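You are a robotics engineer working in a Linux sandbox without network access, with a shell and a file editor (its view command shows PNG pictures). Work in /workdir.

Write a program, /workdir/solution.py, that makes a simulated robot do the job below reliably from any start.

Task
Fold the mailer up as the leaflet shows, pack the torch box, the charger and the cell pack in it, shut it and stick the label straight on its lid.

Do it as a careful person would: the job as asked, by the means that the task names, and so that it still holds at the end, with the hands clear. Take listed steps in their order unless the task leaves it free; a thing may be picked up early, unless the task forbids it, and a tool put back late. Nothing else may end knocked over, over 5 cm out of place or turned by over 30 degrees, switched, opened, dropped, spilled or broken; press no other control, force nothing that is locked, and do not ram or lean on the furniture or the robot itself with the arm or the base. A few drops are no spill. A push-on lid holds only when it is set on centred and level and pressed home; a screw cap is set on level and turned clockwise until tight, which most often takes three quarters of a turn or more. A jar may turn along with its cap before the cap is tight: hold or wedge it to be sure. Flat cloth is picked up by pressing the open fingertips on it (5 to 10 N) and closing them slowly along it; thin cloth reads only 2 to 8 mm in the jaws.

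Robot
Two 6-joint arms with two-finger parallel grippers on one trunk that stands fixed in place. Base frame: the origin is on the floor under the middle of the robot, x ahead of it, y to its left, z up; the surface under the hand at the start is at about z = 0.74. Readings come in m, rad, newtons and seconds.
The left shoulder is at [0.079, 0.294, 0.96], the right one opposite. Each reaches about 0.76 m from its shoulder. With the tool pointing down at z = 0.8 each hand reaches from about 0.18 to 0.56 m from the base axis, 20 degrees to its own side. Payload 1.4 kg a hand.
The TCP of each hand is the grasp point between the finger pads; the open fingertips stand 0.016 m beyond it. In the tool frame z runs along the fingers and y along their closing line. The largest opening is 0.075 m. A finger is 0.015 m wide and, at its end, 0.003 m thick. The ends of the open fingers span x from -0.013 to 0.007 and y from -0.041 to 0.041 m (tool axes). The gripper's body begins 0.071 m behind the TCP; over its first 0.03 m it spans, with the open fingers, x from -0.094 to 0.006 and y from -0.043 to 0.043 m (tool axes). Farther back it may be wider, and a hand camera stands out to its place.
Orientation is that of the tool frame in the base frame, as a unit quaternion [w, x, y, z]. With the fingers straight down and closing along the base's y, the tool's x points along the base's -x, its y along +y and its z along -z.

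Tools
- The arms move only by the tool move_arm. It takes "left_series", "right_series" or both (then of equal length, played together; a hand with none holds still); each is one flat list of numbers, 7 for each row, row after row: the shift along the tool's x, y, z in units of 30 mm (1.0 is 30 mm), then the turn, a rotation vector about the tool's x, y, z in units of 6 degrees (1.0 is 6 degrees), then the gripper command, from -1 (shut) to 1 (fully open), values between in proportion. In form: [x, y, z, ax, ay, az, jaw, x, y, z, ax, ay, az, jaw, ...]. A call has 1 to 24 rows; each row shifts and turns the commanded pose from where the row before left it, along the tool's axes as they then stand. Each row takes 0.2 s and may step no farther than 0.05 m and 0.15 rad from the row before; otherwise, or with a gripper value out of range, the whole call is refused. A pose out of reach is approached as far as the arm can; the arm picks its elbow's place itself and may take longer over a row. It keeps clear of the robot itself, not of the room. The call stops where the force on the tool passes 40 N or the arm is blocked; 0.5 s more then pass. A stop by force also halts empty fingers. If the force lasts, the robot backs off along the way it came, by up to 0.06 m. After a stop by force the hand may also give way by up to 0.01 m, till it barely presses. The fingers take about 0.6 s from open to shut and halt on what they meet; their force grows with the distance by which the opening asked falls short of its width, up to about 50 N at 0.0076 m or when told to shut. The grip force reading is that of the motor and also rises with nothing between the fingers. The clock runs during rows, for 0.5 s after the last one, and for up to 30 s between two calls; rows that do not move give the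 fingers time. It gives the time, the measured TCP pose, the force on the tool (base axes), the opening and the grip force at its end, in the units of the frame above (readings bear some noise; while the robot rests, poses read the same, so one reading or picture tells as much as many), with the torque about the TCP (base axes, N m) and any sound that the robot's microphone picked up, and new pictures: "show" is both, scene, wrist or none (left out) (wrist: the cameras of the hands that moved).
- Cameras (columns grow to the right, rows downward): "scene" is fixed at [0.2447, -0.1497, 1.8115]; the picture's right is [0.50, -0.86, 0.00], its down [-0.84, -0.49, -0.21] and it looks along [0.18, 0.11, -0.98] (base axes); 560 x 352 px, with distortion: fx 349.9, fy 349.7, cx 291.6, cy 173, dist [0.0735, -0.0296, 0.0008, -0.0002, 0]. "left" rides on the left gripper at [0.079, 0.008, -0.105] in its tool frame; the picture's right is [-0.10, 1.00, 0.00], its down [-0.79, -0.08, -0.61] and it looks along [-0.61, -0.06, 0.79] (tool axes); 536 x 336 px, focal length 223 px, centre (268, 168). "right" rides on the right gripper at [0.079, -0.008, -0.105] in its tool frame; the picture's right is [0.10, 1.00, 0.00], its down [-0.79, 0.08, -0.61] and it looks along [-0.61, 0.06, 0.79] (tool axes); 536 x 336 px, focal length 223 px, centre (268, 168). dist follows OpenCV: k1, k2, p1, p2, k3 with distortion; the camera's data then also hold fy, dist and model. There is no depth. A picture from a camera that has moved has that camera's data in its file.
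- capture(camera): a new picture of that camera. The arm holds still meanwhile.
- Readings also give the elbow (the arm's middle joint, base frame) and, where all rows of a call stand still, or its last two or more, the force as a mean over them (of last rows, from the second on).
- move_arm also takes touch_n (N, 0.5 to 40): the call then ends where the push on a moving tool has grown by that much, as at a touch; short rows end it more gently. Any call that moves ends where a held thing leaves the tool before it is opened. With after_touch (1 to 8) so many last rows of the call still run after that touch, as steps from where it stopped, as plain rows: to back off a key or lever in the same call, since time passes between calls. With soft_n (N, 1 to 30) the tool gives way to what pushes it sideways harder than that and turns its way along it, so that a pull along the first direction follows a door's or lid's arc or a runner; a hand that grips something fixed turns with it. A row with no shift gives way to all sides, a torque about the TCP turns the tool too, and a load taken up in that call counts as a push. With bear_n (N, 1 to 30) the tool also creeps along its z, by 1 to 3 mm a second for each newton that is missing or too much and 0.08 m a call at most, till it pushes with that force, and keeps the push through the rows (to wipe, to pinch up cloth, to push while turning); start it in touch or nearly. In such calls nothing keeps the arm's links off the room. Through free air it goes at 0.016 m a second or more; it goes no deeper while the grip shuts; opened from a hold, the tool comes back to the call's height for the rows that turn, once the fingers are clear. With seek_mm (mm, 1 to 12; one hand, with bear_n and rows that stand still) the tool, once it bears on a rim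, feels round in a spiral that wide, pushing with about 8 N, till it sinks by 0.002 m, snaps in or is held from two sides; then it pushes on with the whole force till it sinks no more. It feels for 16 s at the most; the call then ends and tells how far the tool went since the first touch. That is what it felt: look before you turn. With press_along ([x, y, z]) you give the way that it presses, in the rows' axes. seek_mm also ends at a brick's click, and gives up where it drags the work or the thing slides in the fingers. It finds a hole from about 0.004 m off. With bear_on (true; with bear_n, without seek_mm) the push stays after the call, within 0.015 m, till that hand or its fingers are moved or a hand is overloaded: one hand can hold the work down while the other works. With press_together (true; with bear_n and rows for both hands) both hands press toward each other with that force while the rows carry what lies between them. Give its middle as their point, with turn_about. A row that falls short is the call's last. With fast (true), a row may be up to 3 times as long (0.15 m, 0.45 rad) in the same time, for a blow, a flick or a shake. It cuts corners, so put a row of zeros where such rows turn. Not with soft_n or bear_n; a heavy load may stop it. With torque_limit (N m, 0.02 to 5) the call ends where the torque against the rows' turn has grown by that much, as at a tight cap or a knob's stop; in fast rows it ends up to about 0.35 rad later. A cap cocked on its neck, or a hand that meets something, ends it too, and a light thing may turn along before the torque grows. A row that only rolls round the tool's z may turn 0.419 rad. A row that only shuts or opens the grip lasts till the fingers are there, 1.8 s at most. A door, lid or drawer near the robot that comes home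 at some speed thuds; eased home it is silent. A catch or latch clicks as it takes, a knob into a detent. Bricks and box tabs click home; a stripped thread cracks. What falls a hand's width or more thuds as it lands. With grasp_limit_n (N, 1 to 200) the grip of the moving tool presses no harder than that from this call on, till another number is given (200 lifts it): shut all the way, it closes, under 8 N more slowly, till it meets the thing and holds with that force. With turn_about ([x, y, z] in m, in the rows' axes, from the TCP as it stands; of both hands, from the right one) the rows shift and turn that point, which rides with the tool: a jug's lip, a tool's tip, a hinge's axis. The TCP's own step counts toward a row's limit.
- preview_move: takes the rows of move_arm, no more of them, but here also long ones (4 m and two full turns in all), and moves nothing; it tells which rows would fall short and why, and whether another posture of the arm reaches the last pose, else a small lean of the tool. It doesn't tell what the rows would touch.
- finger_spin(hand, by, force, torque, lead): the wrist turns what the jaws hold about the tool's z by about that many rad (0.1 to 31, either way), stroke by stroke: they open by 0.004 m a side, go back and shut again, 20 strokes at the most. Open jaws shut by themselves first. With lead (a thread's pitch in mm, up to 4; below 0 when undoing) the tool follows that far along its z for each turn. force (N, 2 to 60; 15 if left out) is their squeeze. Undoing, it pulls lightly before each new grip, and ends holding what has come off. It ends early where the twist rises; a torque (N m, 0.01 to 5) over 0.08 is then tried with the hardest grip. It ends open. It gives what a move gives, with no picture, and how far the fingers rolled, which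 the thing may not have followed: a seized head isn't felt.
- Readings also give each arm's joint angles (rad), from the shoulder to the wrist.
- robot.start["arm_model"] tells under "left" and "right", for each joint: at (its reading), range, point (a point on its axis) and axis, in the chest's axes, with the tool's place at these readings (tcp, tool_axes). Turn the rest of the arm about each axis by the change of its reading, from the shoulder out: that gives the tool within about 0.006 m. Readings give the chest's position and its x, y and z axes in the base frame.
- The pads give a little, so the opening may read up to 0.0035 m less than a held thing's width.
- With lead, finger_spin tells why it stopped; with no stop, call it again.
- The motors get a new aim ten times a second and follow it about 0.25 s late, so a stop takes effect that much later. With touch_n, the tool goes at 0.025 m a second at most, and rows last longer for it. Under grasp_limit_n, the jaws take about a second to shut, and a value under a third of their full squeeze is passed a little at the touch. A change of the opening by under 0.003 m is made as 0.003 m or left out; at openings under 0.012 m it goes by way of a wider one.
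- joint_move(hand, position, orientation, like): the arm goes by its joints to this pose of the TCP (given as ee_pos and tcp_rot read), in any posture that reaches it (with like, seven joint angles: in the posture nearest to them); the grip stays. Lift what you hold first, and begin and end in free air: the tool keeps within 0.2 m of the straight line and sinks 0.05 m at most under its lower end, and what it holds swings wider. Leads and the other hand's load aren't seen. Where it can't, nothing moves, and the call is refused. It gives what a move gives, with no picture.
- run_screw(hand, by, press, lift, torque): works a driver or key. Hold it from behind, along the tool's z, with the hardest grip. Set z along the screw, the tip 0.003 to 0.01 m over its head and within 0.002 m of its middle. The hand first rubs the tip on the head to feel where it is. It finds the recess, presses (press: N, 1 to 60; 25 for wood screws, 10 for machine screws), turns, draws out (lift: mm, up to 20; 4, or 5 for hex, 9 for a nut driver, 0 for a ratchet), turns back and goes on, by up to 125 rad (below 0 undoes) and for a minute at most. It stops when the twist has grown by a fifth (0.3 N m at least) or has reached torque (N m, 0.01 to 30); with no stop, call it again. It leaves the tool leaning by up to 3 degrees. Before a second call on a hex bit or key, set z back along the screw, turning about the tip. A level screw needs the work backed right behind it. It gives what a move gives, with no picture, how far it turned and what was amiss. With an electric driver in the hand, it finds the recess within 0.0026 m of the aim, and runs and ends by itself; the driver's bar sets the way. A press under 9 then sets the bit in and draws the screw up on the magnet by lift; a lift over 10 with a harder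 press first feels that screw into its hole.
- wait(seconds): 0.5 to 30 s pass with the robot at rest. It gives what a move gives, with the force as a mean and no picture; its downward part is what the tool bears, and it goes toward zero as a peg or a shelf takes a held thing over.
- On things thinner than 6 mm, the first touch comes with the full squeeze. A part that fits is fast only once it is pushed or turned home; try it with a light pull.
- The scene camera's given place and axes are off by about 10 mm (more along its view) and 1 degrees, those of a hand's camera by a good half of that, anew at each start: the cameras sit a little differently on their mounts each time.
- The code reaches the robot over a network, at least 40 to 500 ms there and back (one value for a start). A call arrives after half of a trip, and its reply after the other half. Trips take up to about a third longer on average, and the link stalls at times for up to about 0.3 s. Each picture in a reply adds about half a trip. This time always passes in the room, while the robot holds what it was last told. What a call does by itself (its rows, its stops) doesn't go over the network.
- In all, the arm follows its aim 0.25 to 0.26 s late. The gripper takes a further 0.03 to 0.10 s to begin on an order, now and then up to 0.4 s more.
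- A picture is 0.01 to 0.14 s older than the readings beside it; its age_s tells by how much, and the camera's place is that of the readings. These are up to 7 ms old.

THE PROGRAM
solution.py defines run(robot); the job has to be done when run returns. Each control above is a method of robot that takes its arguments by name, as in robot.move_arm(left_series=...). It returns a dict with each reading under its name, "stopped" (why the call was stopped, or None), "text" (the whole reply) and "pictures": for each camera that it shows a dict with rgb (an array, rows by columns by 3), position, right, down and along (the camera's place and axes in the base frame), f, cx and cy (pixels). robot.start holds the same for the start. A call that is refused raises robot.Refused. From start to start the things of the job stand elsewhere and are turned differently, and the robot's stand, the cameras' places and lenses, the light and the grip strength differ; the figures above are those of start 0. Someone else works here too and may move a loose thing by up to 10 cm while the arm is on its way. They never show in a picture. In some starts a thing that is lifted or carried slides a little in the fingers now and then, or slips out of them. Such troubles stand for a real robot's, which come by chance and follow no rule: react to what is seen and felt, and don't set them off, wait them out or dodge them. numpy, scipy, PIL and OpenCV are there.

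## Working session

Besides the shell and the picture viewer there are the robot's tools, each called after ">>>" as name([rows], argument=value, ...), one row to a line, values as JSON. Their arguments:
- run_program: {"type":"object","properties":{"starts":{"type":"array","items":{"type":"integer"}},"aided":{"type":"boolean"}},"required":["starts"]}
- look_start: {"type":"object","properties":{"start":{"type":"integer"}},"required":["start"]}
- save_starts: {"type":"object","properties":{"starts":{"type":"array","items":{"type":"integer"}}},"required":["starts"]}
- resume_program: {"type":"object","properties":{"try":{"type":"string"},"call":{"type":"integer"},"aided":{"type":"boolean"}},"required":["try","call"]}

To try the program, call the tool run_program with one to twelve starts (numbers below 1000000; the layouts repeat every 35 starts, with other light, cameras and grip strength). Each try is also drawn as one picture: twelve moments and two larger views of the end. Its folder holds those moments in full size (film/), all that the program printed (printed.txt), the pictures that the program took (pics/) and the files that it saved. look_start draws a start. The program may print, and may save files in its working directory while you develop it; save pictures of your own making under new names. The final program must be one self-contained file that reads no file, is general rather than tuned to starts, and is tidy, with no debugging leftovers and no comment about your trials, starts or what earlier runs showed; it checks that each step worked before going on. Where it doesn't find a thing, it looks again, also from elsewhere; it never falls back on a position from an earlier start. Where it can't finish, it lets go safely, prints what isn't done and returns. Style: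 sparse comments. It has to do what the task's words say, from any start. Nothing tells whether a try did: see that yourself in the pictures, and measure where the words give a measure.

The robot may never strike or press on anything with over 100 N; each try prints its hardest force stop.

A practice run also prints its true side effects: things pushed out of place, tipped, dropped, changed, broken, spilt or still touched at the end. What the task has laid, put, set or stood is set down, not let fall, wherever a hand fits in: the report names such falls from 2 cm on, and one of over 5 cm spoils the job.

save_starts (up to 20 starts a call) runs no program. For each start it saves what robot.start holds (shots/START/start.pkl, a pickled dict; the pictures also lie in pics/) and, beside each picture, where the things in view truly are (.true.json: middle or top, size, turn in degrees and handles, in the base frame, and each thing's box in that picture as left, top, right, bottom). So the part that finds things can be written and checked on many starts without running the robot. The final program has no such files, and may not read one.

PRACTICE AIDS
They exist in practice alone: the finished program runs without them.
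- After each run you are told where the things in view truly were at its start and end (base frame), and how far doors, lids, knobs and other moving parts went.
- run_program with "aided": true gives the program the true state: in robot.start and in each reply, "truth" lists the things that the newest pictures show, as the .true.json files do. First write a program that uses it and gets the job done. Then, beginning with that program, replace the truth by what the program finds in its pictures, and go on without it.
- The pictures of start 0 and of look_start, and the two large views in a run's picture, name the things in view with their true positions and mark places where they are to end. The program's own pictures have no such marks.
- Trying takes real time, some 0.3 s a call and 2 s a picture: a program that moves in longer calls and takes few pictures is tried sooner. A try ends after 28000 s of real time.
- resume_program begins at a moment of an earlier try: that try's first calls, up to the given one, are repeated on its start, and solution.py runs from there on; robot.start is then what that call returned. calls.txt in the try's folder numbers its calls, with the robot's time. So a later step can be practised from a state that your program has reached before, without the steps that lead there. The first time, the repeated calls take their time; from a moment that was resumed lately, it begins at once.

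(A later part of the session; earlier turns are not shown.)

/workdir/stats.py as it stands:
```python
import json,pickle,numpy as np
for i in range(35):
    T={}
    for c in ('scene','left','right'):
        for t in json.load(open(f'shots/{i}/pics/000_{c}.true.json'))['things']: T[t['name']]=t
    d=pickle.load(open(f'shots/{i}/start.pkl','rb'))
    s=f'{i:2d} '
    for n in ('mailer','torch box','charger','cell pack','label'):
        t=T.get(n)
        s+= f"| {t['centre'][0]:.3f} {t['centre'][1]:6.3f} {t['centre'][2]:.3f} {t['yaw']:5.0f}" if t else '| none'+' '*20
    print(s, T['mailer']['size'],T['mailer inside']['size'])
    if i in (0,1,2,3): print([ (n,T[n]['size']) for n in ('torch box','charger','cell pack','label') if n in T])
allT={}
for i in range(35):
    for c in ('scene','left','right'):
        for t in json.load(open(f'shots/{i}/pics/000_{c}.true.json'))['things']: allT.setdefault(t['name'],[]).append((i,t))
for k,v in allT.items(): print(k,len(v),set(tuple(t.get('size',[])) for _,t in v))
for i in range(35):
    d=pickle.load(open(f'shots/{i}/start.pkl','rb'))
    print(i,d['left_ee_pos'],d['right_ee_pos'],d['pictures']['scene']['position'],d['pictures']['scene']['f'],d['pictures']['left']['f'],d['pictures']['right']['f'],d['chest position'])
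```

```bash
cd /workdir
cat > cam.py <<'E'
import numpy as np,cv2,pickle
def ray(p,uv):
    uv=np.atleast_2d(np.array(uv,float))
    K=np.array([[p['f'],0,p['cx']],[0,p.get('fy',p['f']),p['cy']],[0,0,1]])
    n=cv2.undistortPoints(uv[:,None],K,np.array(p.get('dist',[0]*5),float))[:,0]
    return n[:,:1]*np.array(p['right'])+n[:,1:]*np.array(p['down'])+np.array(p['along'])
def onz(p,uv,z):
    r=ray(p,uv); o=np.array(p['position']); return o+r*((z-o[2])/r[:,2:])
E
python3 -c "
from cam import *
d=pickle.load(open('shots/0/start.pkl','rb'));p=d['pictures']['scene']
print(onz(p,[(286,71),(399,134),(96,172),(446,349),(541,141),(112,146)],.74))
print(onz(p,[(457,51)],.95))
"
```

```text
[[ 0.73440515  0.15822781  0.74      ]
 [ 0.72692216 -0.26424904  0.74      ]
 [ 0.14354699  0.48770224  0.74      ]
 [ 0.23047789 -0.65193628  0.74      ]
 [ 0.92357383 -0.65025132  0.74      ]
 [ 0.23519398  0.49612391  0.74      ]]
[[ 0.91519961 -0.26831182  0.95      ]]
```

```bash
cd /workdir; python3 -c "
import pkgutil
print(sorted(m.name for m in pkgutil.iter_modules() if 'site-packages' in str(m.module_finder)))"; which gcc g++ cc
cat > solution.py <<'E'
import numpy as np
from scipy.spatial.transform import Rotation as Rot
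def qm(q): return Rot.from_quat([q[1],q[2],q[3],q[0]]).as_matrix()
DOWN=np.diag([-1.,1,-1])
def rv(v): return Rot.from_rotvec(v).as_matrix()
def rows_to(p0,R0,p1,R1,jaw,step=.04,ang=.13):
    w=Rot.from_matrix(R0.T@R1).as_rotvec()
    n=int(max(1,np.ceil(np.linalg.norm(p1-p0)/step),np.ceil(np.linalg.norm(w)/ang)))
    out=[];R=R0
    for i in range(n):
        out+=list(R.T@(p1-p0)/n/.03)+list(np.degrees(w/n)/6)+[jaw]
        R=R@rv(w/n)
    return [float(x) for x in out]
def run(robot):
    r=robot.start
    def go(h,p,R,jaw=1,show=None):
        nonlocal r
        p=np.array(p,float)
        kw={h+'_series':rows_to(np.array(r[h+'_ee_pos']),qm(r[h+'_tcp_rot']),p,R,jaw)}
        if show: kw['show']=show
        r=robot.move_arm(**kw)
        print(h,'want',p,'got',r[h+'_ee_pos'],'err mm',np.round((r[h+'_ee_pos']-p)*1000,1),'rot',np.round(np.degrees(Rot.from_matrix(qm(r[h+'_tcp_rot'])@R.T).as_rotvec()),2),r['stopped'],r['time'],r[h+'_ft_force'])
    go('right',[.3,-.45,1.0],DOWN)
    print(r['text'])
    go('left',[.3,.45,1.0],DOWN,show='scene')
    print(r['text'])
    for i in range(3):
        r=robot.move_arm(left_series=[0,0,0,0,0,0,1]); print(r['left_ee_pos'],r['left_tcp_rot'],r['time'])
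    for i in range(6):
        r=robot.move_arm(left_series=[0,.1,0,0,0,0,1]); print(r['left_ee_pos'],r['left_tcp_rot'],r['time'])
    for i in range(6):
        r=robot.move_arm(left_series=[0,0,.1,0,0,0,1]); print(r['left_ee_pos'],r['left_tcp_rot'],r['time'])
    for i in range(6):
        r=robot.move_arm(left_series=[0,0,-.1,0,0,0,1]); print(r['left_ee_pos'],r['left_tcp_rot'],r['time'])
    go('left',[.6,.1,1.0],rv([0,-.5,0])@DOWN,show='both')
    go('left',[.66,.08,.93],rv([0,-.5,0])@DOWN,show='wrist')
    go('left',[.66,.08,.86],rv([0,-.5,0])@DOWN,show='wrist')
    go('left',[.66,-.03,.86],rv([0,-.5,0])@DOWN,show='wrist')
    go('left',[.66,-.03,.93],rv([0,-.5,0])@DOWN,show='wrist')
    go('left',[.3,.45,1.0],DOWN)
    go('right',[.6,-.15,1.0],rv([0,-.5,0])@DOWN,show='both')
    go('right',[.66,-.15,.93],rv([0,-.5,0])@DOWN,show='wrist')
    go('right',[.66,-.15,.86],rv([0,-.5,0])@DOWN,show='wrist')
    go('right',[.72,-.1,.95],rv([0,-.5,0])@DOWN,show='wrist')
    go('right',[.72,-.02,.95],rv([0,-.5,0])@DOWN,show='wrist')
    go('right',[.6,-.15,1.0],rv([0,-.5,0])@DOWN)
    print(r['text'])
E
```

```text
['OpenGL', 'PIL', 'absl', 'etils', 'fsspec', 'glfw', 'importlib_resources', 'mujoco', 'numpy', 'scipy', 'typing_extensions', 'zipp']which: no gcc in (/usr/local/sbin:/usr/local/bin:/usr/sbin:/usr/bin:/sbin:/bin)
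which: no g++ in (/usr/local/sbin:/usr/local/bin:/usr/sbin:/usr/bin:/sbin:/bin)
which: no cc in (/usr/local/sbin:/usr/local/bin:/usr/sbin:/usr/bin:/sbin:/bin)
```

>>> run_program(starts=[0], aided=true)

```text
start 0: the program ran to its end; ended at 37 s after 35 calls; force stops 0; side effects: none; picture: runs/003_start0/film.png
truly, at the start (base frame, m): mailer middle [0.419, 0.027, 0.741], turned -66.0 degrees; torch box middle [0.417, 0.414, 0.753], turned -135.0 degrees; mailer inside top [0.423, 0.028, 0.743], turned -66.0 degrees; charger middle [0.429, 0.304, 0.751], turned -2.0 degrees; cell pack middle [0.34, -0.338, 0.752], turned -29.0 degrees; label middle [0.506, -0.351, 0.815], turned -66.0 degrees; mailer left inner wall middle [0.339, 0.209, 0.741], turned to 0.0 degrees (shut 90.0, open 0.0); mailer left wall top middle [0.353, 0.178, 0.741], turned to 0.0 degrees (shut 90.0, open 0.0); mailer left outer wall middle [0.367, 0.146, 0.741], turned to 0.0 degrees (shut 90.0, open 0.0); mailer right front ear middle [0.384, -0.122, 0.741], turned to -0.0 degrees (shut 90.0, open 0.0); mailer left front ear middle [0.286, 0.102, 0.741], turned to -0.0 degrees (shut 90.0, open 0.0); mailer left back ear middle [0.454, 0.176, 0.741], turned to 0.0 degrees (shut 90.0, open 0.0); mailer front wall middle [0.334, -0.01, 0.741], turned to 0.0 degrees (shut 90.0, open 0.0); mailer right outer wall middle [0.471, -0.092, 0.741], turned to 0.0 degrees (shut 90.0, open 0.0); mailer right wall top middle [0.485, -0.124, 0.741], turned to 0.0 degrees (shut 90.0, open 0.0); mailer right inner wall middle [0.499, -0.156, 0.741], turned to 0.0 degrees (shut 90.0, open 0.0)
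truly, at the end (base frame, m): mailer middle [0.419, 0.027, 0.741], turned -66.0 degrees; torch box middle [0.417, 0.414, 0.753], turned -135.0 degrees; mailer inside top [0.423, 0.028, 0.743], turned -66.0 degrees; charger middle [0.429, 0.304, 0.751], turned -2.0 degrees; label middle [0.506, -0.351, 0.815], turned -66.0 degrees; mailer right inner wall middle [0.499, -0.156, 0.741], turned to 0.0 degrees (shut 90.0, open 0.0); mailer right wall top middle [0.485, -0.124, 0.741], turned to 0.0 degrees (shut 90.0, open 0.0); label feeder middle [0.538, -0.337, 0.777], turned -66.0 degrees; mailer right back ear middle [0.552, -0.048, 0.741], turned to 0.0 degrees (shut 90.0, open 0.0); mailer right outer wall middle [0.471, -0.092, 0.741], turned to 0.0 degrees (shut 90.0, open 0.0); mailer right lid wing middle [0.633, 0.0, 0.741], turned to 0.0 degrees (shut 90.0, open 0.0); leaflet middle [0.841, -0.032, 0.873], turned -91.0 degrees; mailer right front ear middle [0.384, -0.122, 0.741], turned to -0.0 degrees (shut 90.0, open 0.0); black lead middle [0.374, 0.595, 0.743]; mailer back wall middle [0.505, 0.064, 0.741], turned to -0.0 degrees (shut 90.0, open 0.0); mailer lid middle [0.588, 0.101, 0.741], turned to -0.0 degrees (shut 90.0, open 0.0)
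truly, parts that move: mailer left inner wall turns from 90 (shut) to 0 (open) degrees: 0 at the start, 0 to 0 on the way, 0 at the end; mailer left wall top turns from 90 (shut) to 0 (open) degrees: 0 at the start, 0 to 0 on the way, 0 at the end; mailer left outer wall turns from 90 (shut) to 0 (open) degrees: 0 at the start, 0 to 0 on the way, 0 at the end; mailer right front ear turns from 90 (shut) to 0 (open) degrees: -0 at the start, -0 to -0 on the way, -0 at the end; mailer left front ear turns from 90 (shut) to 0 (open) degrees: -0 at the start, -0 to -0 on the way, -0 at the end; mailer left back ear turns from 90 (shut) to 0 (open) degrees: 0 at the start, 0 to 0 on the way, 0 at the end; mailer front wall turns from 90 (shut) to 0 (open) degrees: 0 at the start, 0 to 0 on the way, 0 at the end; mailer right outer wall turns from 90 (shut) to 0 (open) degrees: 0 at the start, 0 to 0 on the way, 0 at the end
048] err mm [-38.1  56.    4.8] rot [-1.44  1.69 -0.37] None 23.5 [-3.4, 1.0, 0.0]
left want [0.66 0.08 0.93] got [0.5691, 0.1527, 0.9809] err mm [-90.9  72.7  50.9] rot [-1.    3.22 -0.26] None 24.4 [0.7, -0.6, -1.6]
left want [0.66 0.08 0.86] got [0.5662, 0.1505, 0.9919] err mm [-93.8  70.5 131.9] rot [-1.19  2.16 -0.42] None 25.2 [-3.0, 1.8, -0.9]
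left want [ 0.66 -0.03  0.86] got [0.5683, 0.1433, 0.9566] err mm [-91.7 173.3  96.6] rot [ 0.14  5.22 -0.08] None 26.0 [-5.1, 2.1, -3.4]
left want [ 0.66 -0.03  0.93] got [0.5636, 0.1421, 0.949] err mm [-96.4 172.1  19. ] rot [ 0.61  6.97 -0.08] None 26.9 [1.1, -0.6, -0.8]
left want [0.3  0.45 1.  ] got [0.2952, 0.451, 1.0092] err mm [-4.8  1.   9.2] rot [-0.69 -2.86  0.23] None 29.8 [-2.9, 0.6, -1.6]
right want [ 0.6  -0.15  1.  ] got [0.5648, -0.1801, 1.0023] err mm [-35.2 -30.1   2.3] rot [0.66 2.77 0.64] None 32.4 [-2.2, -0.7, -0.3]
right want [ 0.66 -0.15  0.93] got [0.5717, -0.1783, 0.9899] err mm [-88.3 -28.3  59.9] rot [0.69 2.99 0.53] None 33.2 [-1.5, -0.7, 0.1]
right want [ 0.66 -0.15  0.86] got [0.5947, -0.172, 0.9515] err mm [-65.3 -22.   91.5] rot [0.47 2.3  0.  ] None 34.2 [-0.2, 0.5, 0.3]
right want [ 0.72 -0.1   0.95] got [0.5948, -0.1711, 0.9517] err mm [-125.2  -71.1    1.7] rot [0.33 2.05 0.09] None 35.1 [0.7, -0.1, 0.1]
right want [ 0.72 -0.02  0.95] got [0.5948, -0.1707, 0.9516] err mm [-125.2 -150.7    1.6] rot [0.22 2.05 0.06] None 35.9 [0.0, -0.3, 0.0]
right want [ 0.6  -0.15  1.  ] got [0.5954, -0.1694, 0.9535] err mm [ -4.6 -19.4 -46.5] rot [0.55 1.71 0.14] None 36.7 [-0.5, -0.6, 0.4]
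time: 36.7
left_ee_pos: [0.2953, 0.4512, 1.0093]
left_tcp_rot: [0.026, -0.003, 1.0, -0.006]
left_ft_force: [0.3, 0.2, 0.9]
left_torque: [0.0, 0.0, 0.01]
left_width: 0.075
left_finger_force: 0.0
left_joint angles: [-0.517, 0.143, 0.0, 1.546, 1.412, 1.534, -0.51]
left_elbow: [0.11, 0.329, 1.221]
right_ee_pos: [0.5954, -0.1694, 0.9535]
right_tcp_rot: [0.233, 0.0, 0.973, 0.005]
right_ft_force: [-0.5, -0.6, 0.4]
right_torque: [-0.01, 0.05, 0.01]
right_width: 0.075
right_finger_force: 0.0
right_joint angles: [0.253, 1.107, 0.0, 0.253, 1.323, 1.676, 0.227]
right_elbow: [0.308, -0.2361, 1.0781]
right hand out of reach, approached as far as the arm can: row 1 (row 1: the arm can't take that pose from this posture; short by 0.024 m and 0.017 rad)
right joints allow a turn about the tool's z of: [1.745, -2.269]
chest position: [0.0001, -0.0002, 0.96]
chest axes: [[1.0, 0.0, 0.0], [0.0, 1.0, 0.0], [0.0, 0.0, 1.0]]
```

```bash
cd /workdir; ls runs/003_start0 runs/003_start0/*/; head -75 runs/003_start0/printed.txt; head -20 runs/003_start0/calls.txt
```

```text
runs/003_start0:
calls.txt
film
film.png
pics
printed.txt
solution.py

runs/003_start0/film/:
00_0s.png
01_4s.png
02_4s.png
03_10s.png
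04_15s.png
05_21s.png
06_21s.png
07_24s.png
08_30s.png
09_32s.png
10_32s.png
11_37s.png

runs/003_start0/pics/:
000_left.json
000_left.png
000_right.json
000_right.png
000_scene.json
000_scene.png
002_scene.json
002_scene.png
027_left.json
027_left.png
027_scene.json
027_scene.png
028_left.json
028_left.png
029_left.json
029_left.png
030_left.json
030_left.png
031_left.json
031_left.png
034_right.json
034_right.png
034_scene.json
034_scene.png
035_right.json
035_right.png
036_right.json
036_right.png
037_right.json
037_right.png
038_right.json
038_right.png
right want [ 0.3  -0.45  1.  ] got [0.3003, -0.4524, 0.9998] err mm [ 0.3 -2.4 -0.2] rot [-0.46 -0.23 -0.23] None 2.4 [-2.8, 1.9, -1.9]
time: 2.4
left_ee_pos: [0.3419, 0.1969, 0.9558]
left_tcp_rot: [0.002, 0.001, 1.0, -0.006]
left_ft_force: [-1.4, 0.6, -1.0]
left_torque: [-0.01, 0.01, 0.01]
left_width: 0.075
left_finger_force: 0.1
left_joint angles: [0.3, 0.264, 0.0, 1.621, 1.25, 1.56, 0.3]
left_elbow: [0.145, 0.2742, 1.215]
right_ee_pos: [0.3003, -0.4524, 0.9998]
right_tcp_rot: [0.002, 0.002, 1.0, -0.004]
right_ft_force: [-2.8, 1.9, -1.9]
right_torque: [-0.04, 0.01, -0.07]
right_width: 0.075
right_finger_force: 0.1
right_joint angles: [-0.489, 0.188, 0.0, 1.539, 1.407, 1.578, -0.485]
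right_elbow: [0.121, -0.333, 1.219]
right joints allow a turn about the tool's z of: [2.618, -1.571]
chest position: [0.0001, -0.0002, 0.96]
chest axes: [[1.0, 0.0, 0.0], [0.0, 1.0, 0.0], [0.0, 0.0, 1.0]]
left want [0.3  0.45 1.  ] got [0.3013, 0.4491, 1.0026] err mm [ 1.3 -0.9  2.6] rot [ 0.34 -0.11  0.11] None 4.4 [1.2, -0.6, 0.4]
time: 4.4
left_ee_pos: [0.3013, 0.4491, 1.0026]
left_tcp_rot: [0.001, -0.001, 1.0, 0.003]
left_ft_force: [1.2, -0.6, 0.4]
left_torque: [0.03, 0.03, 0.06]
left_width: 0.075
left_finger_force: 0.1
left_joint angles: [-0.48, 0.188, 0.0, 1.527, 1.421, 1.576, -0.478]
left_elbow: [0.1221, 0.3321, 1.219]
right_ee_pos: [0.3006, -0.4522, 0.9999]
right_tcp_rot: [0.002, 0.002, 1.0, -0.004]
right_ft_force: [-0.7, 0.7, -0.3]
right_torque: [-0.05, 0.0, -0.05]
right_width: 0.075
right_finger_force: 0.0
right_joint angles: [-0.489, 0.188, 0.0, 1.539, 1.407, 1.578, -0.485]
right_elbow: [0.121, -0.333, 1.219]
left joints allow a turn about the tool's z of: [1.571, -2.618]
chest position: [0.0001, -0.0002, 0.96]
chest axes: [[1.0, 0.0, 0.0], [0.0, 1.0, 0.0], [0.0, 0.0, 1.0]]
[0.3014, 0.4491, 1.0028] [0.001, -0.002, 1.0, 0.003] 5.2
[0.3014, 0.4491, 1.0028] [0.001, -0.002, 1.0, 0.003] 6.0
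[0.3014, 0.4491, 1.0029] [0.001, -0.002, 1.0, 0.003] 6.8
[0.3005, 0.4523, 1.0023] [0.0, -0.001, 1.0, 0.003] 7.5
[0.2996, 0.4556, 1.0014] [-0.001, -0.001, 1.0, 0.002] 8.3
[0.2989, 0.4584, 1.0009] [-0.002, -0.001, 1.0, 0.002] 9.1
[0.2987, 0.462, 1.0012] [-0.001, -0.001, 1.0, 0.003] 9.9
[0.2996, 0.465, 1.0015] [-0.001, -0.001, 1.0, 0.003] 10.6
[0.2995, 0.4674, 1.0017] [-0.001, -0.001, 1.0, 0.003] 11.4
[0.2996, 0.4694, 0.9998] [0.001, -0.001, 1.0, 0.003] 12.2
[0.298, 0.4688, 0.9958] [-0.003, -0.001, 1.0, 0.001] 13.0
[0.2984, 0.4689, 0.9926] [-0.003, -0.001, 1.0, 0.002] 13.8
[0.2985, 0.4686, 0.989] [-0.004, -0.001, 1.0, 0.001] 14.5
[0.2982, 0.4687, 0.9863] [-0.004, -0.001, 1.0, 0.001] 15.3
[0.2987, 0.469, 0.984] [-0.004, -0.001, 1.0, 0.001] 16.1
[0.2979, 0.4687, 0.9843] [-0.005, -0.001, 1.0, 0.0] 16.9
[0.2996, 0.4695, 0.9878] [-0.002, -0.001, 1.0, 0.002] 17.6
[0.2986, 0.4691, 0.9903] [-0.003, -0.001, 1.0, 0.002] 18.4
[0.2986, 0.4689, 0.9921] [-0.003, -0.001, 1.0, 0.002] 19.2
[0.2994, 0.4695, 0.9975] [-0.001, -0.001, 1.0, 0.003] 20.0
[0.2993, 0.4694, 1.0013] [0.0, -0.001, 1.0, 0.003] 20.8
left want [0.6 0.1 1. ] got [0.5619, 0.156, 1.0048] err mm [-38.1  56.    4.8] rot [-1.44  1.69 -0.37] None 23.5 [-3.4, 1.0, 0.0]
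left want [0.66 0.08 0.93] got [0.5691, 0.1527, 0.9809] err mm [-90.9  72.7  50.9] rot [-1.    3.22 -0.26] None 24.4 [0.7, -0.6, -1.6]
left want [0.66 0.08 0.86] got [0.5662, 0.1505, 0.9919] err mm [-93.8  70.5 131.9] rot [-1.19  2.16 -0.42] None 25.2 [-3.0, 1.8, -0.9]
left want [ 0.66 -0.03  0.86] got [0.5683, 0.1433, 0.9566] err mm [-91.7 173.3  96.6] rot [ 0.14  5.22 -0.08] None 26.0 [-5.1, 2.1, -3.4]
left want [ 0.66 -0.03  0.93] got [0.5636, 0.1421, 0.949] err mm [-96.4 172.1  19. ] rot [ 0.61  6.97 -0.08] None 26.9 [1.1, -0.6, -0.8]
left want [0.3  0.45 1.  ] got [0.2952, 0.451, 1.0092] err mm [-4.8  1.   9.2] rot [-0.69 -2.86  0.23] None 29.8 [-2.9, 0.6, -1.6]
right want [ 0.6  -0.15  1.  ] got [0.5648, -0.1801, 1.0023] err mm [-35.2 -30.1   2.3] rot [0.66 2.77 0.64] None 32.4 [-2.2, -0.7, -0.3]
right want [ 0.66 -0.15  0.93] got [0.5717, -0.1783, 0.9899] err mm [-88.3 -28.3  59.9] rot [0.69 2.99 0.53] None 33.2 [-1.5, -0.7, 0.1]
right want [ 0.66 -0.15  0.86] got [0.5947, -0.172, 0.9515] err mm [-65.3 -22.   91.5] rot [0.47 2.3  0.  ] None 34.2 [-0.2, 0.5, 0.3]
right want [ 0.72 -0.1   0.95] got [0.5948, -0.1711, 0.9517] err mm [-125.2  -71.1    1.7] rot [0.33 2.05 0.09] None 35.1 [0.7, -0.1, 0.1]
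right want [ 0.72 -0.02  0.95] got [0.5948, -0.1707, 0.9516] err mm [-125.2 -150.7    1.6] rot [0.22 2.05 0.06] None 35.9 [0.0, -0.3, 0.0]
right want [ 0.6  -0.15  1.  ] got [0.5954, -0.1694, 0.9535] err mm [ -4.6 -19.4 -46.5] rot [0.55 1.71 0.14] None 36.7 [-0.5, -0.6, 0.4]
1 2.4 s move_arm
2 4.4 s move_arm
3 5.2 s move_arm
4 6.0 s move_arm
5 6.8 s move_arm
6 7.5 s move_arm
7 8.3 s move_arm
8 9.1 s move_arm
9 9.9 s move_arm
10 10.6 s move_arm
11 11.4 s move_arm
12 12.2 s move_arm
13 13.0 s move_arm
14 13.8 s move_arm
15 14.5 s move_arm
16 15.3 s move_arm
17 16.1 s move_arm
18 16.9 s move_arm
19 17.6 s move_arm
20 18.4 s move_arm
```

View /workdir/runs/003_start0/film.png

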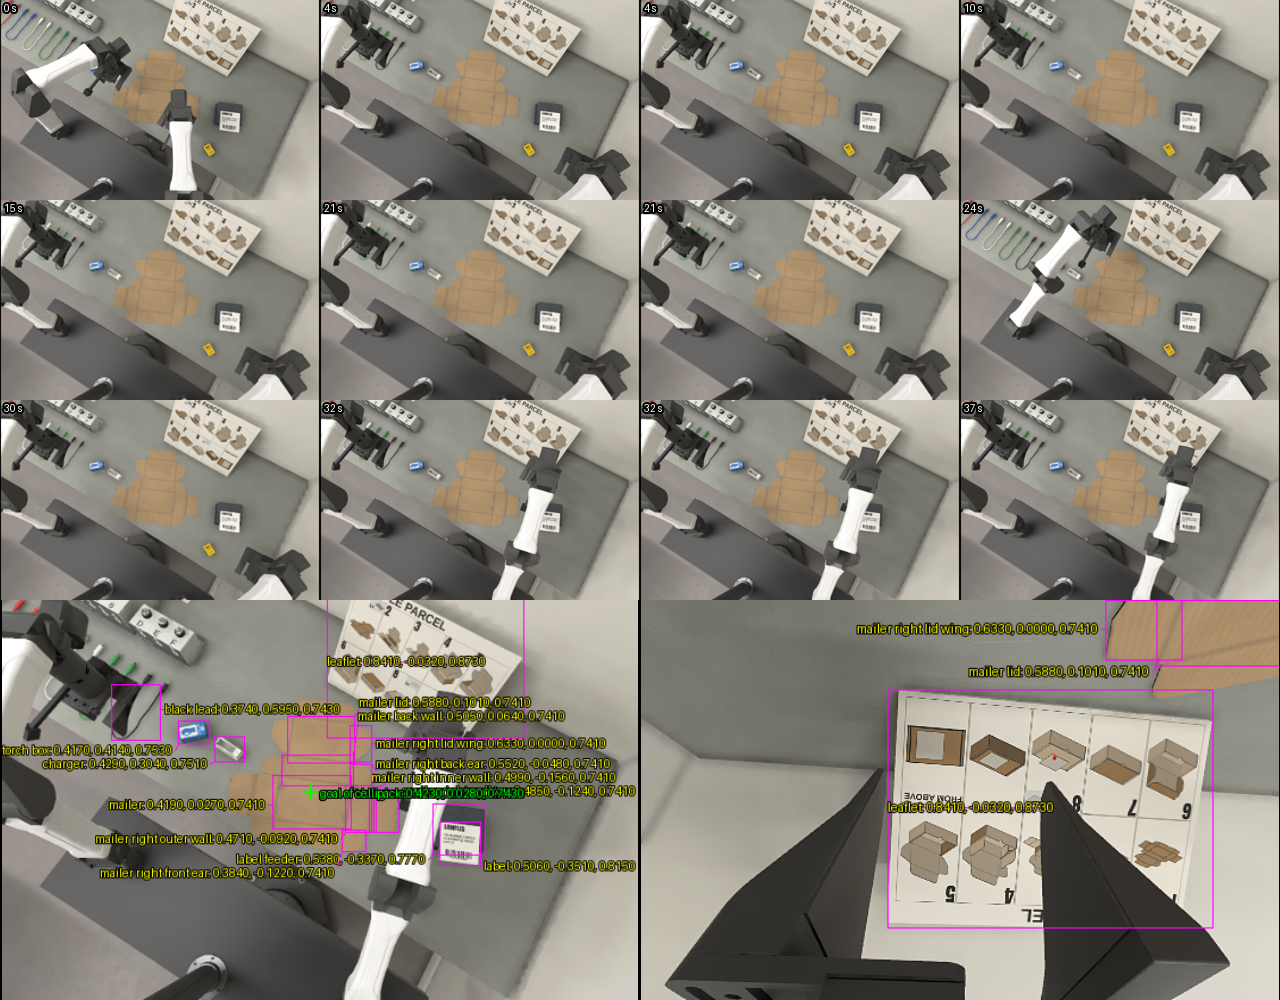

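```bash
cd /workdir; cat > kin0.py <<'E'
import pickle,numpy as np
from scipy.spatial.transform import Rotation as Rot
np.set_printoptions(precision=4,suppress=True,linewidth=150)
def rv(v): return Rot.from_rotvec(v).as_matrix()
def fk(m,q):
    R=np.eye(3);t=np.zeros(3);pts=[];ax=[]
    for i in range(7):
        a=np.array(m['axis'][i]);p=np.array(m['point'][i])
        pts.append(R@p+t);ax.append(R@a)
        if not a.any(): continue
        Ri=rv(a/np.linalg.norm(a)*(q[i]-m['at'][i]))
        t=t+R@(p-Ri@p);R=R@Ri
    return R@np.array(m['tcp'])+t,R@np.array(m['tool_axes']).T,np.array(pts),np.array(ax)
for s in (0,1,7):
  d=pickle.load(open(f'shots/{s}/start.pkl','rb'))
  for h in ('left','right'):
    m=d['arm_model'][h]
    p,R,pts,ax=fk(m,[0,0,0,np.pi/2,0,np.pi/2,0])
    print(s,h,p,R.ravel()); 
    if s==0: print(np.hstack([pts,ax]))
    print(fk(m,d[h+'_joint angles'])[0]+d['chest position']-np.array(d[h+'_ee_pos']))
E
python3 kin0.py; python3 -c "
import cv2,numpy as np
a=[cv2.resize(cv2.imread('runs/003_start0/pics/%s.png'%n)[::-1,::-1],None,fx=2,fy=2,interpolation=cv2.INTER_CUBIC) for n in ('031_left','038_right')]
cv2.imwrite('v/a.png',np.vstack(a))"
```

```text
0 left [0.5653 0.3    0.28  ] [ 0.0001  0.0001  1.      0.      1.     -0.0001 -1.      0.0001  0.0001]
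[[ 0.06    0.3    -0.0409  0.      0.     -1.    ]
 [ 0.08    0.3     0.     -0.      1.      0.    ]
 [ 0.08    0.3     0.      0.      0.      0.    ]
 [ 0.0801  0.3     0.264  -0.      1.      0.    ]
 [ 0.325   0.3     0.324  -0.      1.     -0.    ]
 [ 0.399   0.3     0.3634 -0.0001 -0.      1.    ]
 [ 0.4343  0.3     0.3239 -1.      0.0001 -0.0001]]
[ 0.0004  0.0001 -0.    ]
0 right [ 0.5653 -0.3     0.28  ] [ 0.0001  0.0001  1.     -0.      1.     -0.0001 -1.     -0.      0.0001]
[[ 0.06   -0.3    -0.0409  0.      0.      1.    ]
 [ 0.08   -0.3     0.      0.0001  1.      0.    ]
 [ 0.08   -0.3     0.      0.      0.      0.    ]
 [ 0.08   -0.2999  0.264   0.0001  1.      0.    ]
 [ 0.325  -0.3     0.324   0.0001  1.      0.    ]
 [ 0.3989 -0.3     0.3634  0.0001 -0.     -1.    ]
 [ 0.4343 -0.3     0.324   1.     -0.0001  0.0001]]
[ 0.0004 -0.     -0.    ]
1 left [0.5654 0.3    0.28  ] [-0.0002  0.0001  1.     -0.      1.     -0.0002 -1.      0.     -0.0002]
[-0.0003 -0.0002 -0.0002]
1 right [ 0.5653 -0.3     0.2799] [-0.0001  0.      1.      0.      1.     -0.0001 -1.      0.0001 -0.    ]
[ 0.0002 -0.0002  0.0004]
7 left [0.5653 0.3    0.2801] [ 0.0002  0.0002  1.     -0.      1.     -0.0002 -1.     -0.      0.0002]
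[0.0001 0.0003 0.0005]
7 right [ 0.5653 -0.3     0.28  ] [ 0.0001 -0.0001  1.     -0.0001  1.      0.0001 -1.     -0.      0.0001]
[ 0.0004 -0.      0.0001]
```

View /workdir/v/a.png

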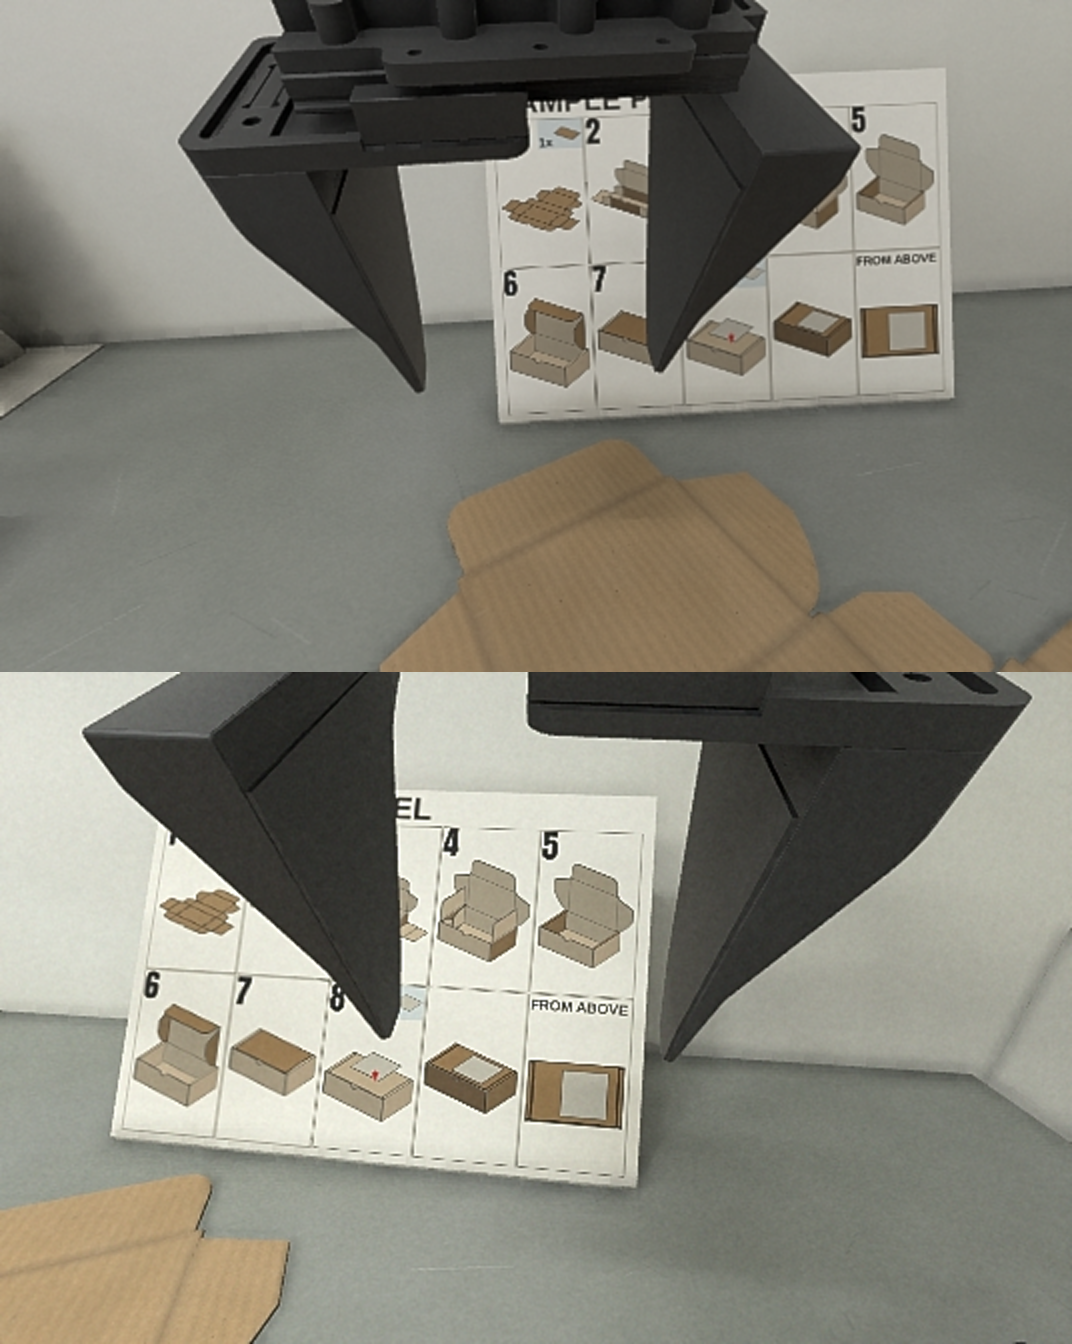

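```bash
cd /workdir
cat > lib.py <<'E'
import numpy as np
import cv2
from scipy.spatial.transform import Rotation as Rot
from scipy.optimize import least_squares

HANDS = ('left', 'right')
SIDE = {'left': 1, 'right': -1}
DOWN = np.diag([-1., 1., -1.])
EX, EY, EZ = np.eye(3)
rad, deg = np.radians, np.degrees
norm = np.linalg.norm


def vec(*a):
    return np.array(a, float)


def unit(v):
    return np.asarray(v, float) / norm(v)


def rot(v):
    return cv2.Rodrigues(np.asarray(v, float))[0]


def rotvec(R):
    return Rot.from_matrix(R).as_rotvec()


def frame(p, R=np.eye(3)):
    T = np.eye(4)
    T[:3, :3], T[:3, 3] = R, p
    return T


def inv(T):
    return frame(-T[:3, :3].T @ T[:3, 3], T[:3, :3].T)


def apply(T, pts):
    return np.asarray(pts, float) @ T[:3, :3].T + T[:3, 3]


def blend(A, B, s):
    return frame(A[:3, 3] + s * (B[:3, 3] - A[:3, 3]), A[:3, :3] @ rot(s * rotvec(A[:3, :3].T @ B[:3, :3])))


def wrap(a):
    return (a + np.pi) % (2 * np.pi) - np.pi


# Arm geometry; joints are (azimuth, shoulder, elbow, wrist pitch, wrist yaw, roll).
UPPER, FORE, FORE_TILT, WRIST = 0.264, np.hypot(0.245, 0.06), np.arctan2(0.06, 0.245), 0.074
HAND = vec(0.044, 0, 0.1663)
TOOL0 = vec([0, 0, 1], [0, 1, 0], [-1, 0, 0])
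Q_LO = vec(-2.5, -1.535, 0.30, -1.535, -1.535, -2.059)
Q_HI = vec(2.5, 2.059, 3.054, 1.535, 1.535, 2.059)


def shoulder(hand):
    return vec(0.06, 0.3 * SIDE[hand], 0.96)


def links(hand, q):
    """Elbow, wrist pitch point, wrist centre and tool frame."""
    A = rot(EZ * q[0])
    a = q[1] + q[2] - np.pi / 2
    elbow = shoulder(hand) + A @ vec(0.02 + UPPER * np.sin(q[1]), 0, UPPER * np.cos(q[1]))
    pitch = elbow + A @ vec(np.cos(a - FORE_TILT), 0, -np.sin(a - FORE_TILT)) * FORE
    R = A @ rot(EY * (a + q[3]))
    centre = pitch + R[:, 0] * WRIST
    R = R @ rot(EZ * q[4]) @ rot(EX * q[5]) @ TOOL0
    return elbow, pitch, centre, frame(centre + R @ HAND, R)


def fk(hand, q):
    return links(hand, q)[3]


def ik(hand, T):
    """Joint angles and their least margin to a limit (below 0: out of reach)."""
    R = T[:3, :3]
    w = T[:3, 3] - R @ HAND - shoulder(hand)
    az = np.arctan2(w[1], w[0])
    M = rot(-EZ * az) @ R @ TOOL0.T
    yaw = np.arcsin(np.clip(M[1, 0], -1, 1))
    pitch = np.arctan2(-M[2, 0], M[0, 0])
    roll = np.arctan2(-M[1, 2], M[1, 1])
    x = np.hypot(w[0], w[1]) - 0.02 - WRIST * np.cos(pitch)
    z = w[2] + WRIST * np.sin(pitch)
    d = np.hypot(x, z)
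    c = (d * d - UPPER ** 2 - FORE ** 2) / (2 * UPPER * FORE)
    bend = np.arccos(np.clip(c, -1, 1))
    q1 = np.arctan2(x, z) - np.arctan2(FORE * np.sin(bend), UPPER + FORE * np.cos(bend))
    q2 = bend + FORE_TILT
    q = vec(az, q1, q2, wrap(pitch - (q1 + q2 - np.pi / 2)), yaw, roll)
    margin = min((q - Q_LO).min(), (Q_HI - q).min())
    return q, min(margin, 6 * (UPPER + FORE - d))


def tool(p, along, closing):
    """Tool frame from the fingers' direction and the closing line."""
    z = unit(along)
    y = unit(closing - z * np.dot(closing, z))
    return frame(p, np.c_[np.cross(y, z), y, z])


class Rig:
    """Tracks the commanded poses and turns paths into rows."""

    def __init__(self, robot):
        self.robot = robot
        self.last = robot.start
        self.cmd = {h: self.pose(h) for h in HANDS}
        self.jaw = {h: self.width(h) for h in HANDS}

    def pose(self, hand, reply=None):
        r = reply or self.last
        w, x, y, z = r[hand + '_tcp_rot']
        return frame(r[hand + '_ee_pos'], Rot.from_quat([x, y, z, w]).as_matrix())

    def width(self, hand):
        return self.last[hand + '_width']

    def force(self, hand):
        return np.array(self.last[hand + '_ft_force'])

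    def play(self, paths, show=None, **options):
        """paths: hand -> equally long lists of (pose, opening)."""
        n = len(next(iter(paths.values())))
        size = int(np.ceil(n / np.ceil(n / 24)))
        for i in range(0, n, size):
            call = dict(options)
            for hand, path in paths.items():
                rows, T = [], self.cmd[hand]
                for U, jaw in path[i:i + size]:
                    D = inv(T) @ U
                    rows += [*(D[:3, 3] / 0.03), *(deg(rotvec(D[:3, :3])) / 6), np.clip(jaw / 0.0375 - 1, -1, 1)]
                    T = U
                call[hand + '_series'] = [float(v) for v in rows]
                self.cmd[hand], self.jaw[hand] = T, jaw
            if show and i + size >= n:
                call['show'] = show
            self.last = self.robot.move_arm(**call)
            if self.last['stopped']:
                for hand in paths:
                    self.cmd[hand] = self.pose(hand)
                break
        return self.last

    def move(self, step=0.03, turn=0.12, rest=0, show=None, left=None, right=None, **options):
        """Straight legs through waypoints, each a pose or (pose, opening); two hands keep in step."""
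        ways = {h: w if isinstance(w, list) else [w] for h, w in (('left', left), ('right', right)) if w is not None}
        now = {h: (self.cmd[h], self.jaw[h]) for h in ways}
        paths = {h: [] for h in ways}
        for k in range(max(map(len, ways.values()))):
            goal, n = {}, 1
            for h, w in ways.items():
                g = w[min(k, len(w) - 1)]
                goal[h] = g if isinstance(g, tuple) else (g, now[h][1])
                D = inv(now[h][0]) @ goal[h][0]
                n = max(n, int(np.ceil(max(norm(D[:3, 3]) / step, norm(rotvec(D[:3, :3])) / turn))))
            for h in ways:
                paths[h] += [(blend(now[h][0], goal[h][0], (i + 1) / n), goal[h][1]) for i in range(n)]
            now = goal
        for h in ways:
            paths[h] += [now[h]] * rest
        return self.play(paths, show, **options)

    def swing(self, hand, T, n=8):
        """Waypoints to T along the joints' straight line."""
        a, b = ik(hand, self.cmd[hand])[0], ik(hand, T)[0]
        return [fk(hand, a + (b - a) * (i + 1) / n) for i in range(n - 1)] + [T]
E
cat > mk.sh <<'E'
#!/bin/bash
cd /workdir; cat "$@" > solution.py; python3 -c "import solution" && echo built
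E
chmod +x mk.sh
python3 -c "
from lib import *
import pickle
np.set_printoptions(precision=4,suppress=True,linewidth=150)
class R: pass
for s in (0,3):
  r=R(); r.start=pickle.load(open(f'shots/{s}/start.pkl','rb')); g=Rig(r)
  for h in HANDS:
    q,m=ik(h,g.pose(h)); print(q,m,r.start[h+'_joint angles'],abs(fk(h,q)-g.pose(h)).max())
# leaflet views
for y in (-.2,-.1,-.05):
 for z in (.80,.85,.9,.95):
  for pit in (.4,.7,1.0):
    best=None
    for x in np.arange(.5,.85,.01):
        T=frame([x,y,z],rot(EZ*.2)@rot(-EY*pit)@DOWN)
        if ik('right',T)[1]>.05: best=x
    print(y,z,pit,best)
"
```

```text
[-0.3016  0.2626  1.6226  1.2491 -0.0103 -0.2997] 0.2859174815052421 [0.3, 0.264, 0.0, 1.621, 1.25, 1.56, 0.3] 5.26488574958961e-16
[0.5287 0.2535 1.6368 1.2473 0.0069 0.5287] 0.28766941908091304 [0.529, 0.255, 0.0, 1.635, 1.248, 1.564, 0.527] 1.6653345369377348e-16
[-0.2216  0.1534  1.5542  1.4113 -0.0093 -0.2217] 0.12365005784440064 [0.222, 0.155, 0.0, 1.553, 1.414, 1.562, 0.222] 2.983724378680108e-16
[ 0.7832  0.3276  1.4429  1.3683 -0.0028  0.7831] 0.16671052524703156 [0.784, 0.328, 0.0, 1.442, 1.368, 1.573, 0.784] 5.551115123125783e-16
-0.2 0.8 0.4 0.6200000000000001
-0.2 0.8 0.7 0.6900000000000002
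-0.2 0.8 1.0 0.7500000000000002
-0.2 0.85 0.4 0.6100000000000001
-0.2 0.85 0.7 0.6900000000000002
-0.2 0.85 1.0 0.7500000000000002
-0.2 0.9 0.4 0.5900000000000001
-0.2 0.9 0.7 0.6700000000000002
-0.2 0.9 1.0 0.7400000000000002
-0.2 0.95 0.4 0.5700000000000001
-0.2 0.95 0.7 0.6500000000000001
-0.2 0.95 1.0 0.7300000000000002
-0.1 0.8 0.4 0.5900000000000001
-0.1 0.8 0.7 0.6700000000000002
-0.1 0.8 1.0 0.7300000000000002
-0.1 0.85 0.4 0.5800000000000001
-0.1 0.85 0.7 0.6600000000000001
-0.1 0.85 1.0 0.7300000000000002
-0.1 0.9 0.4 0.56
-0.1 0.9 0.7 0.6500000000000001
-0.1 0.9 1.0 0.7200000000000002
-0.1 0.95 0.4 0.54
-0.1 0.95 0.7 0.6300000000000001
-0.1 0.95 1.0 0.7100000000000002
-0.05 0.8 0.4 0.5700000000000001
-0.05 0.8 0.7 0.6500000000000001
-0.05 0.8 1.0 0.7100000000000002
-0.05 0.85 0.4 0.56
-0.05 0.85 0.7 0.6400000000000001
-0.05 0.85 1.0 0.7100000000000002
-0.05 0.9 0.4 0.54
-0.05 0.9 0.7 0.6300000000000001
-0.05 0.9 1.0 0.7000000000000002
-0.05 0.95 0.4 0.52
-0.05 0.95 0.7 0.6000000000000001
-0.05 0.95 1.0 0.6900000000000002
```

```bash
cd /workdir; cat > e1.py <<'E'


def run(robot):
    np.set_printoptions(precision=4,suppress=True,linewidth=150)
    g=Rig(robot)
    def go(h,T,show=None,jaw=None,swing=False):
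        print(h,'margin',round(ik(h,T)[1],2),end=' ')
        w=g.swing(h,T) if swing else [T]
        if jaw is not None: w=[(x,jaw) for x in w]
        r=g.move(**{h:w},show=show,rest=1)
        print(T[:3,3],(g.pose(h)[:3,3]-T[:3,3])*1000,deg(rotvec(g.pose(h)[:3,:3]@T[:3,:3].T)),r['stopped'])
    go('left',frame([.3,.45,1.0],DOWN))
    go('right',frame([.55,-.2,.98],rot(-EY*.6)@DOWN),swing=True)
    go('right',frame([.74,-.19,.89],rot(EZ*.1)@rot(-EY*1.0)@DOWN),'wrist')
    go('right',frame([.72,-.08,.89],rot(EZ*.3)@rot(-EY*1.05)@DOWN),'wrist')
    go('right',frame([.55,-.2,.98],rot(-EY*.6)@DOWN))
    # gripper seen by the other hand
    Rr=rot(EZ*1.3)@rot(-EY*.75)@DOWN
    go('right',frame([.40,-.10,1.0],Rr),swing=True)
    for yaw in (0,-.75,-1.57,-2.3,.7):
        T=frame([.38,.1,.88],rot(EZ*yaw)@DOWN)
        go('left',T,swing=True)
        robot.capture(camera='right')
    for yaw in (0,-1.57):
        T=frame([.38,.1,.88],rot(EZ*yaw)@DOWN)
        go('left',T,swing=True,jaw=0,show='wrist')
        robot.capture(camera='right')
    go('right',frame([.3,-.45,1.0],DOWN),swing=True)
    for x,y,z,yaw,p in ((.35,.15,.9,-.8,0),(.35,.15,.83,-.8,0),(.3,.05,.85,-.3,.2),(.42,.1,.85,.3,.1),(.35,.2,.82,.3,.1),(.48,.15,.83,-.3,0)):
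        go('left',frame([x,y,z],rot(EZ*yaw)@rot(EY*p)@DOWN),'wrist',swing=True)
E
./mk.sh lib.py e1.py; python3 -c "
from lib import *
Rr=rot(EZ*1.3)@rot(-EY*.75)@DOWN
print(ik('right',frame([.40,-.10,1.0],Rr)))
for yaw in (0,-.75,-1.57,-2.3,.7): print(ik('left',frame([.38,.1,.88],rot(EZ*yaw)@DOWN)))
for x,y,z,yaw,p in ((.35,.15,.9,-.8,0),(.35,.15,.83,-.8,0),(.3,.05,.85,-.3,.2),(.42,.1,.85,.3,.1),(.35,.2,.82,.3,.1),(.48,.15,.83,-.3,0)): print(ik('left',frame([x,y,z],rot(EZ*yaw)@rot(EY*p)@DOWN))[1])
"
```

```text
built
(array([ 0.3654664 ,  0.1244843 ,  1.70845768,  0.80308703,  0.58027874,
       -0.78059553]), np.float64(0.7319129687730734))
(array([-0.50242127,  0.60270314,  1.43696071,  1.1019288 ,  0.        ,
       -0.50242127]), np.float64(0.43307119577536013))
(array([-0.57849965,  0.62393675,  1.40261347,  1.11504244,  0.        ,
        0.17150035]), np.float64(0.4199575588661071))
(array([-0.65140041,  0.55255368,  1.51663927,  1.0723997 ,  0.        ,
        0.91859959]), np.float64(0.46260029505952516))
(array([-0.67529436,  0.44100789,  1.68618093,  1.01440384,  0.        ,
        1.62470564]), np.float64(0.43429436468705673))
(array([-0.45187946,  0.51722072,  1.57151981,  1.05285212,  0.        ,
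       -1.15187946]), np.float64(0.482147880829056))
0.45403348799261756
0.7048764766407392
0.36247241295615207
0.34169411791858173
0.6816774614479744
0.20114592425325672
```

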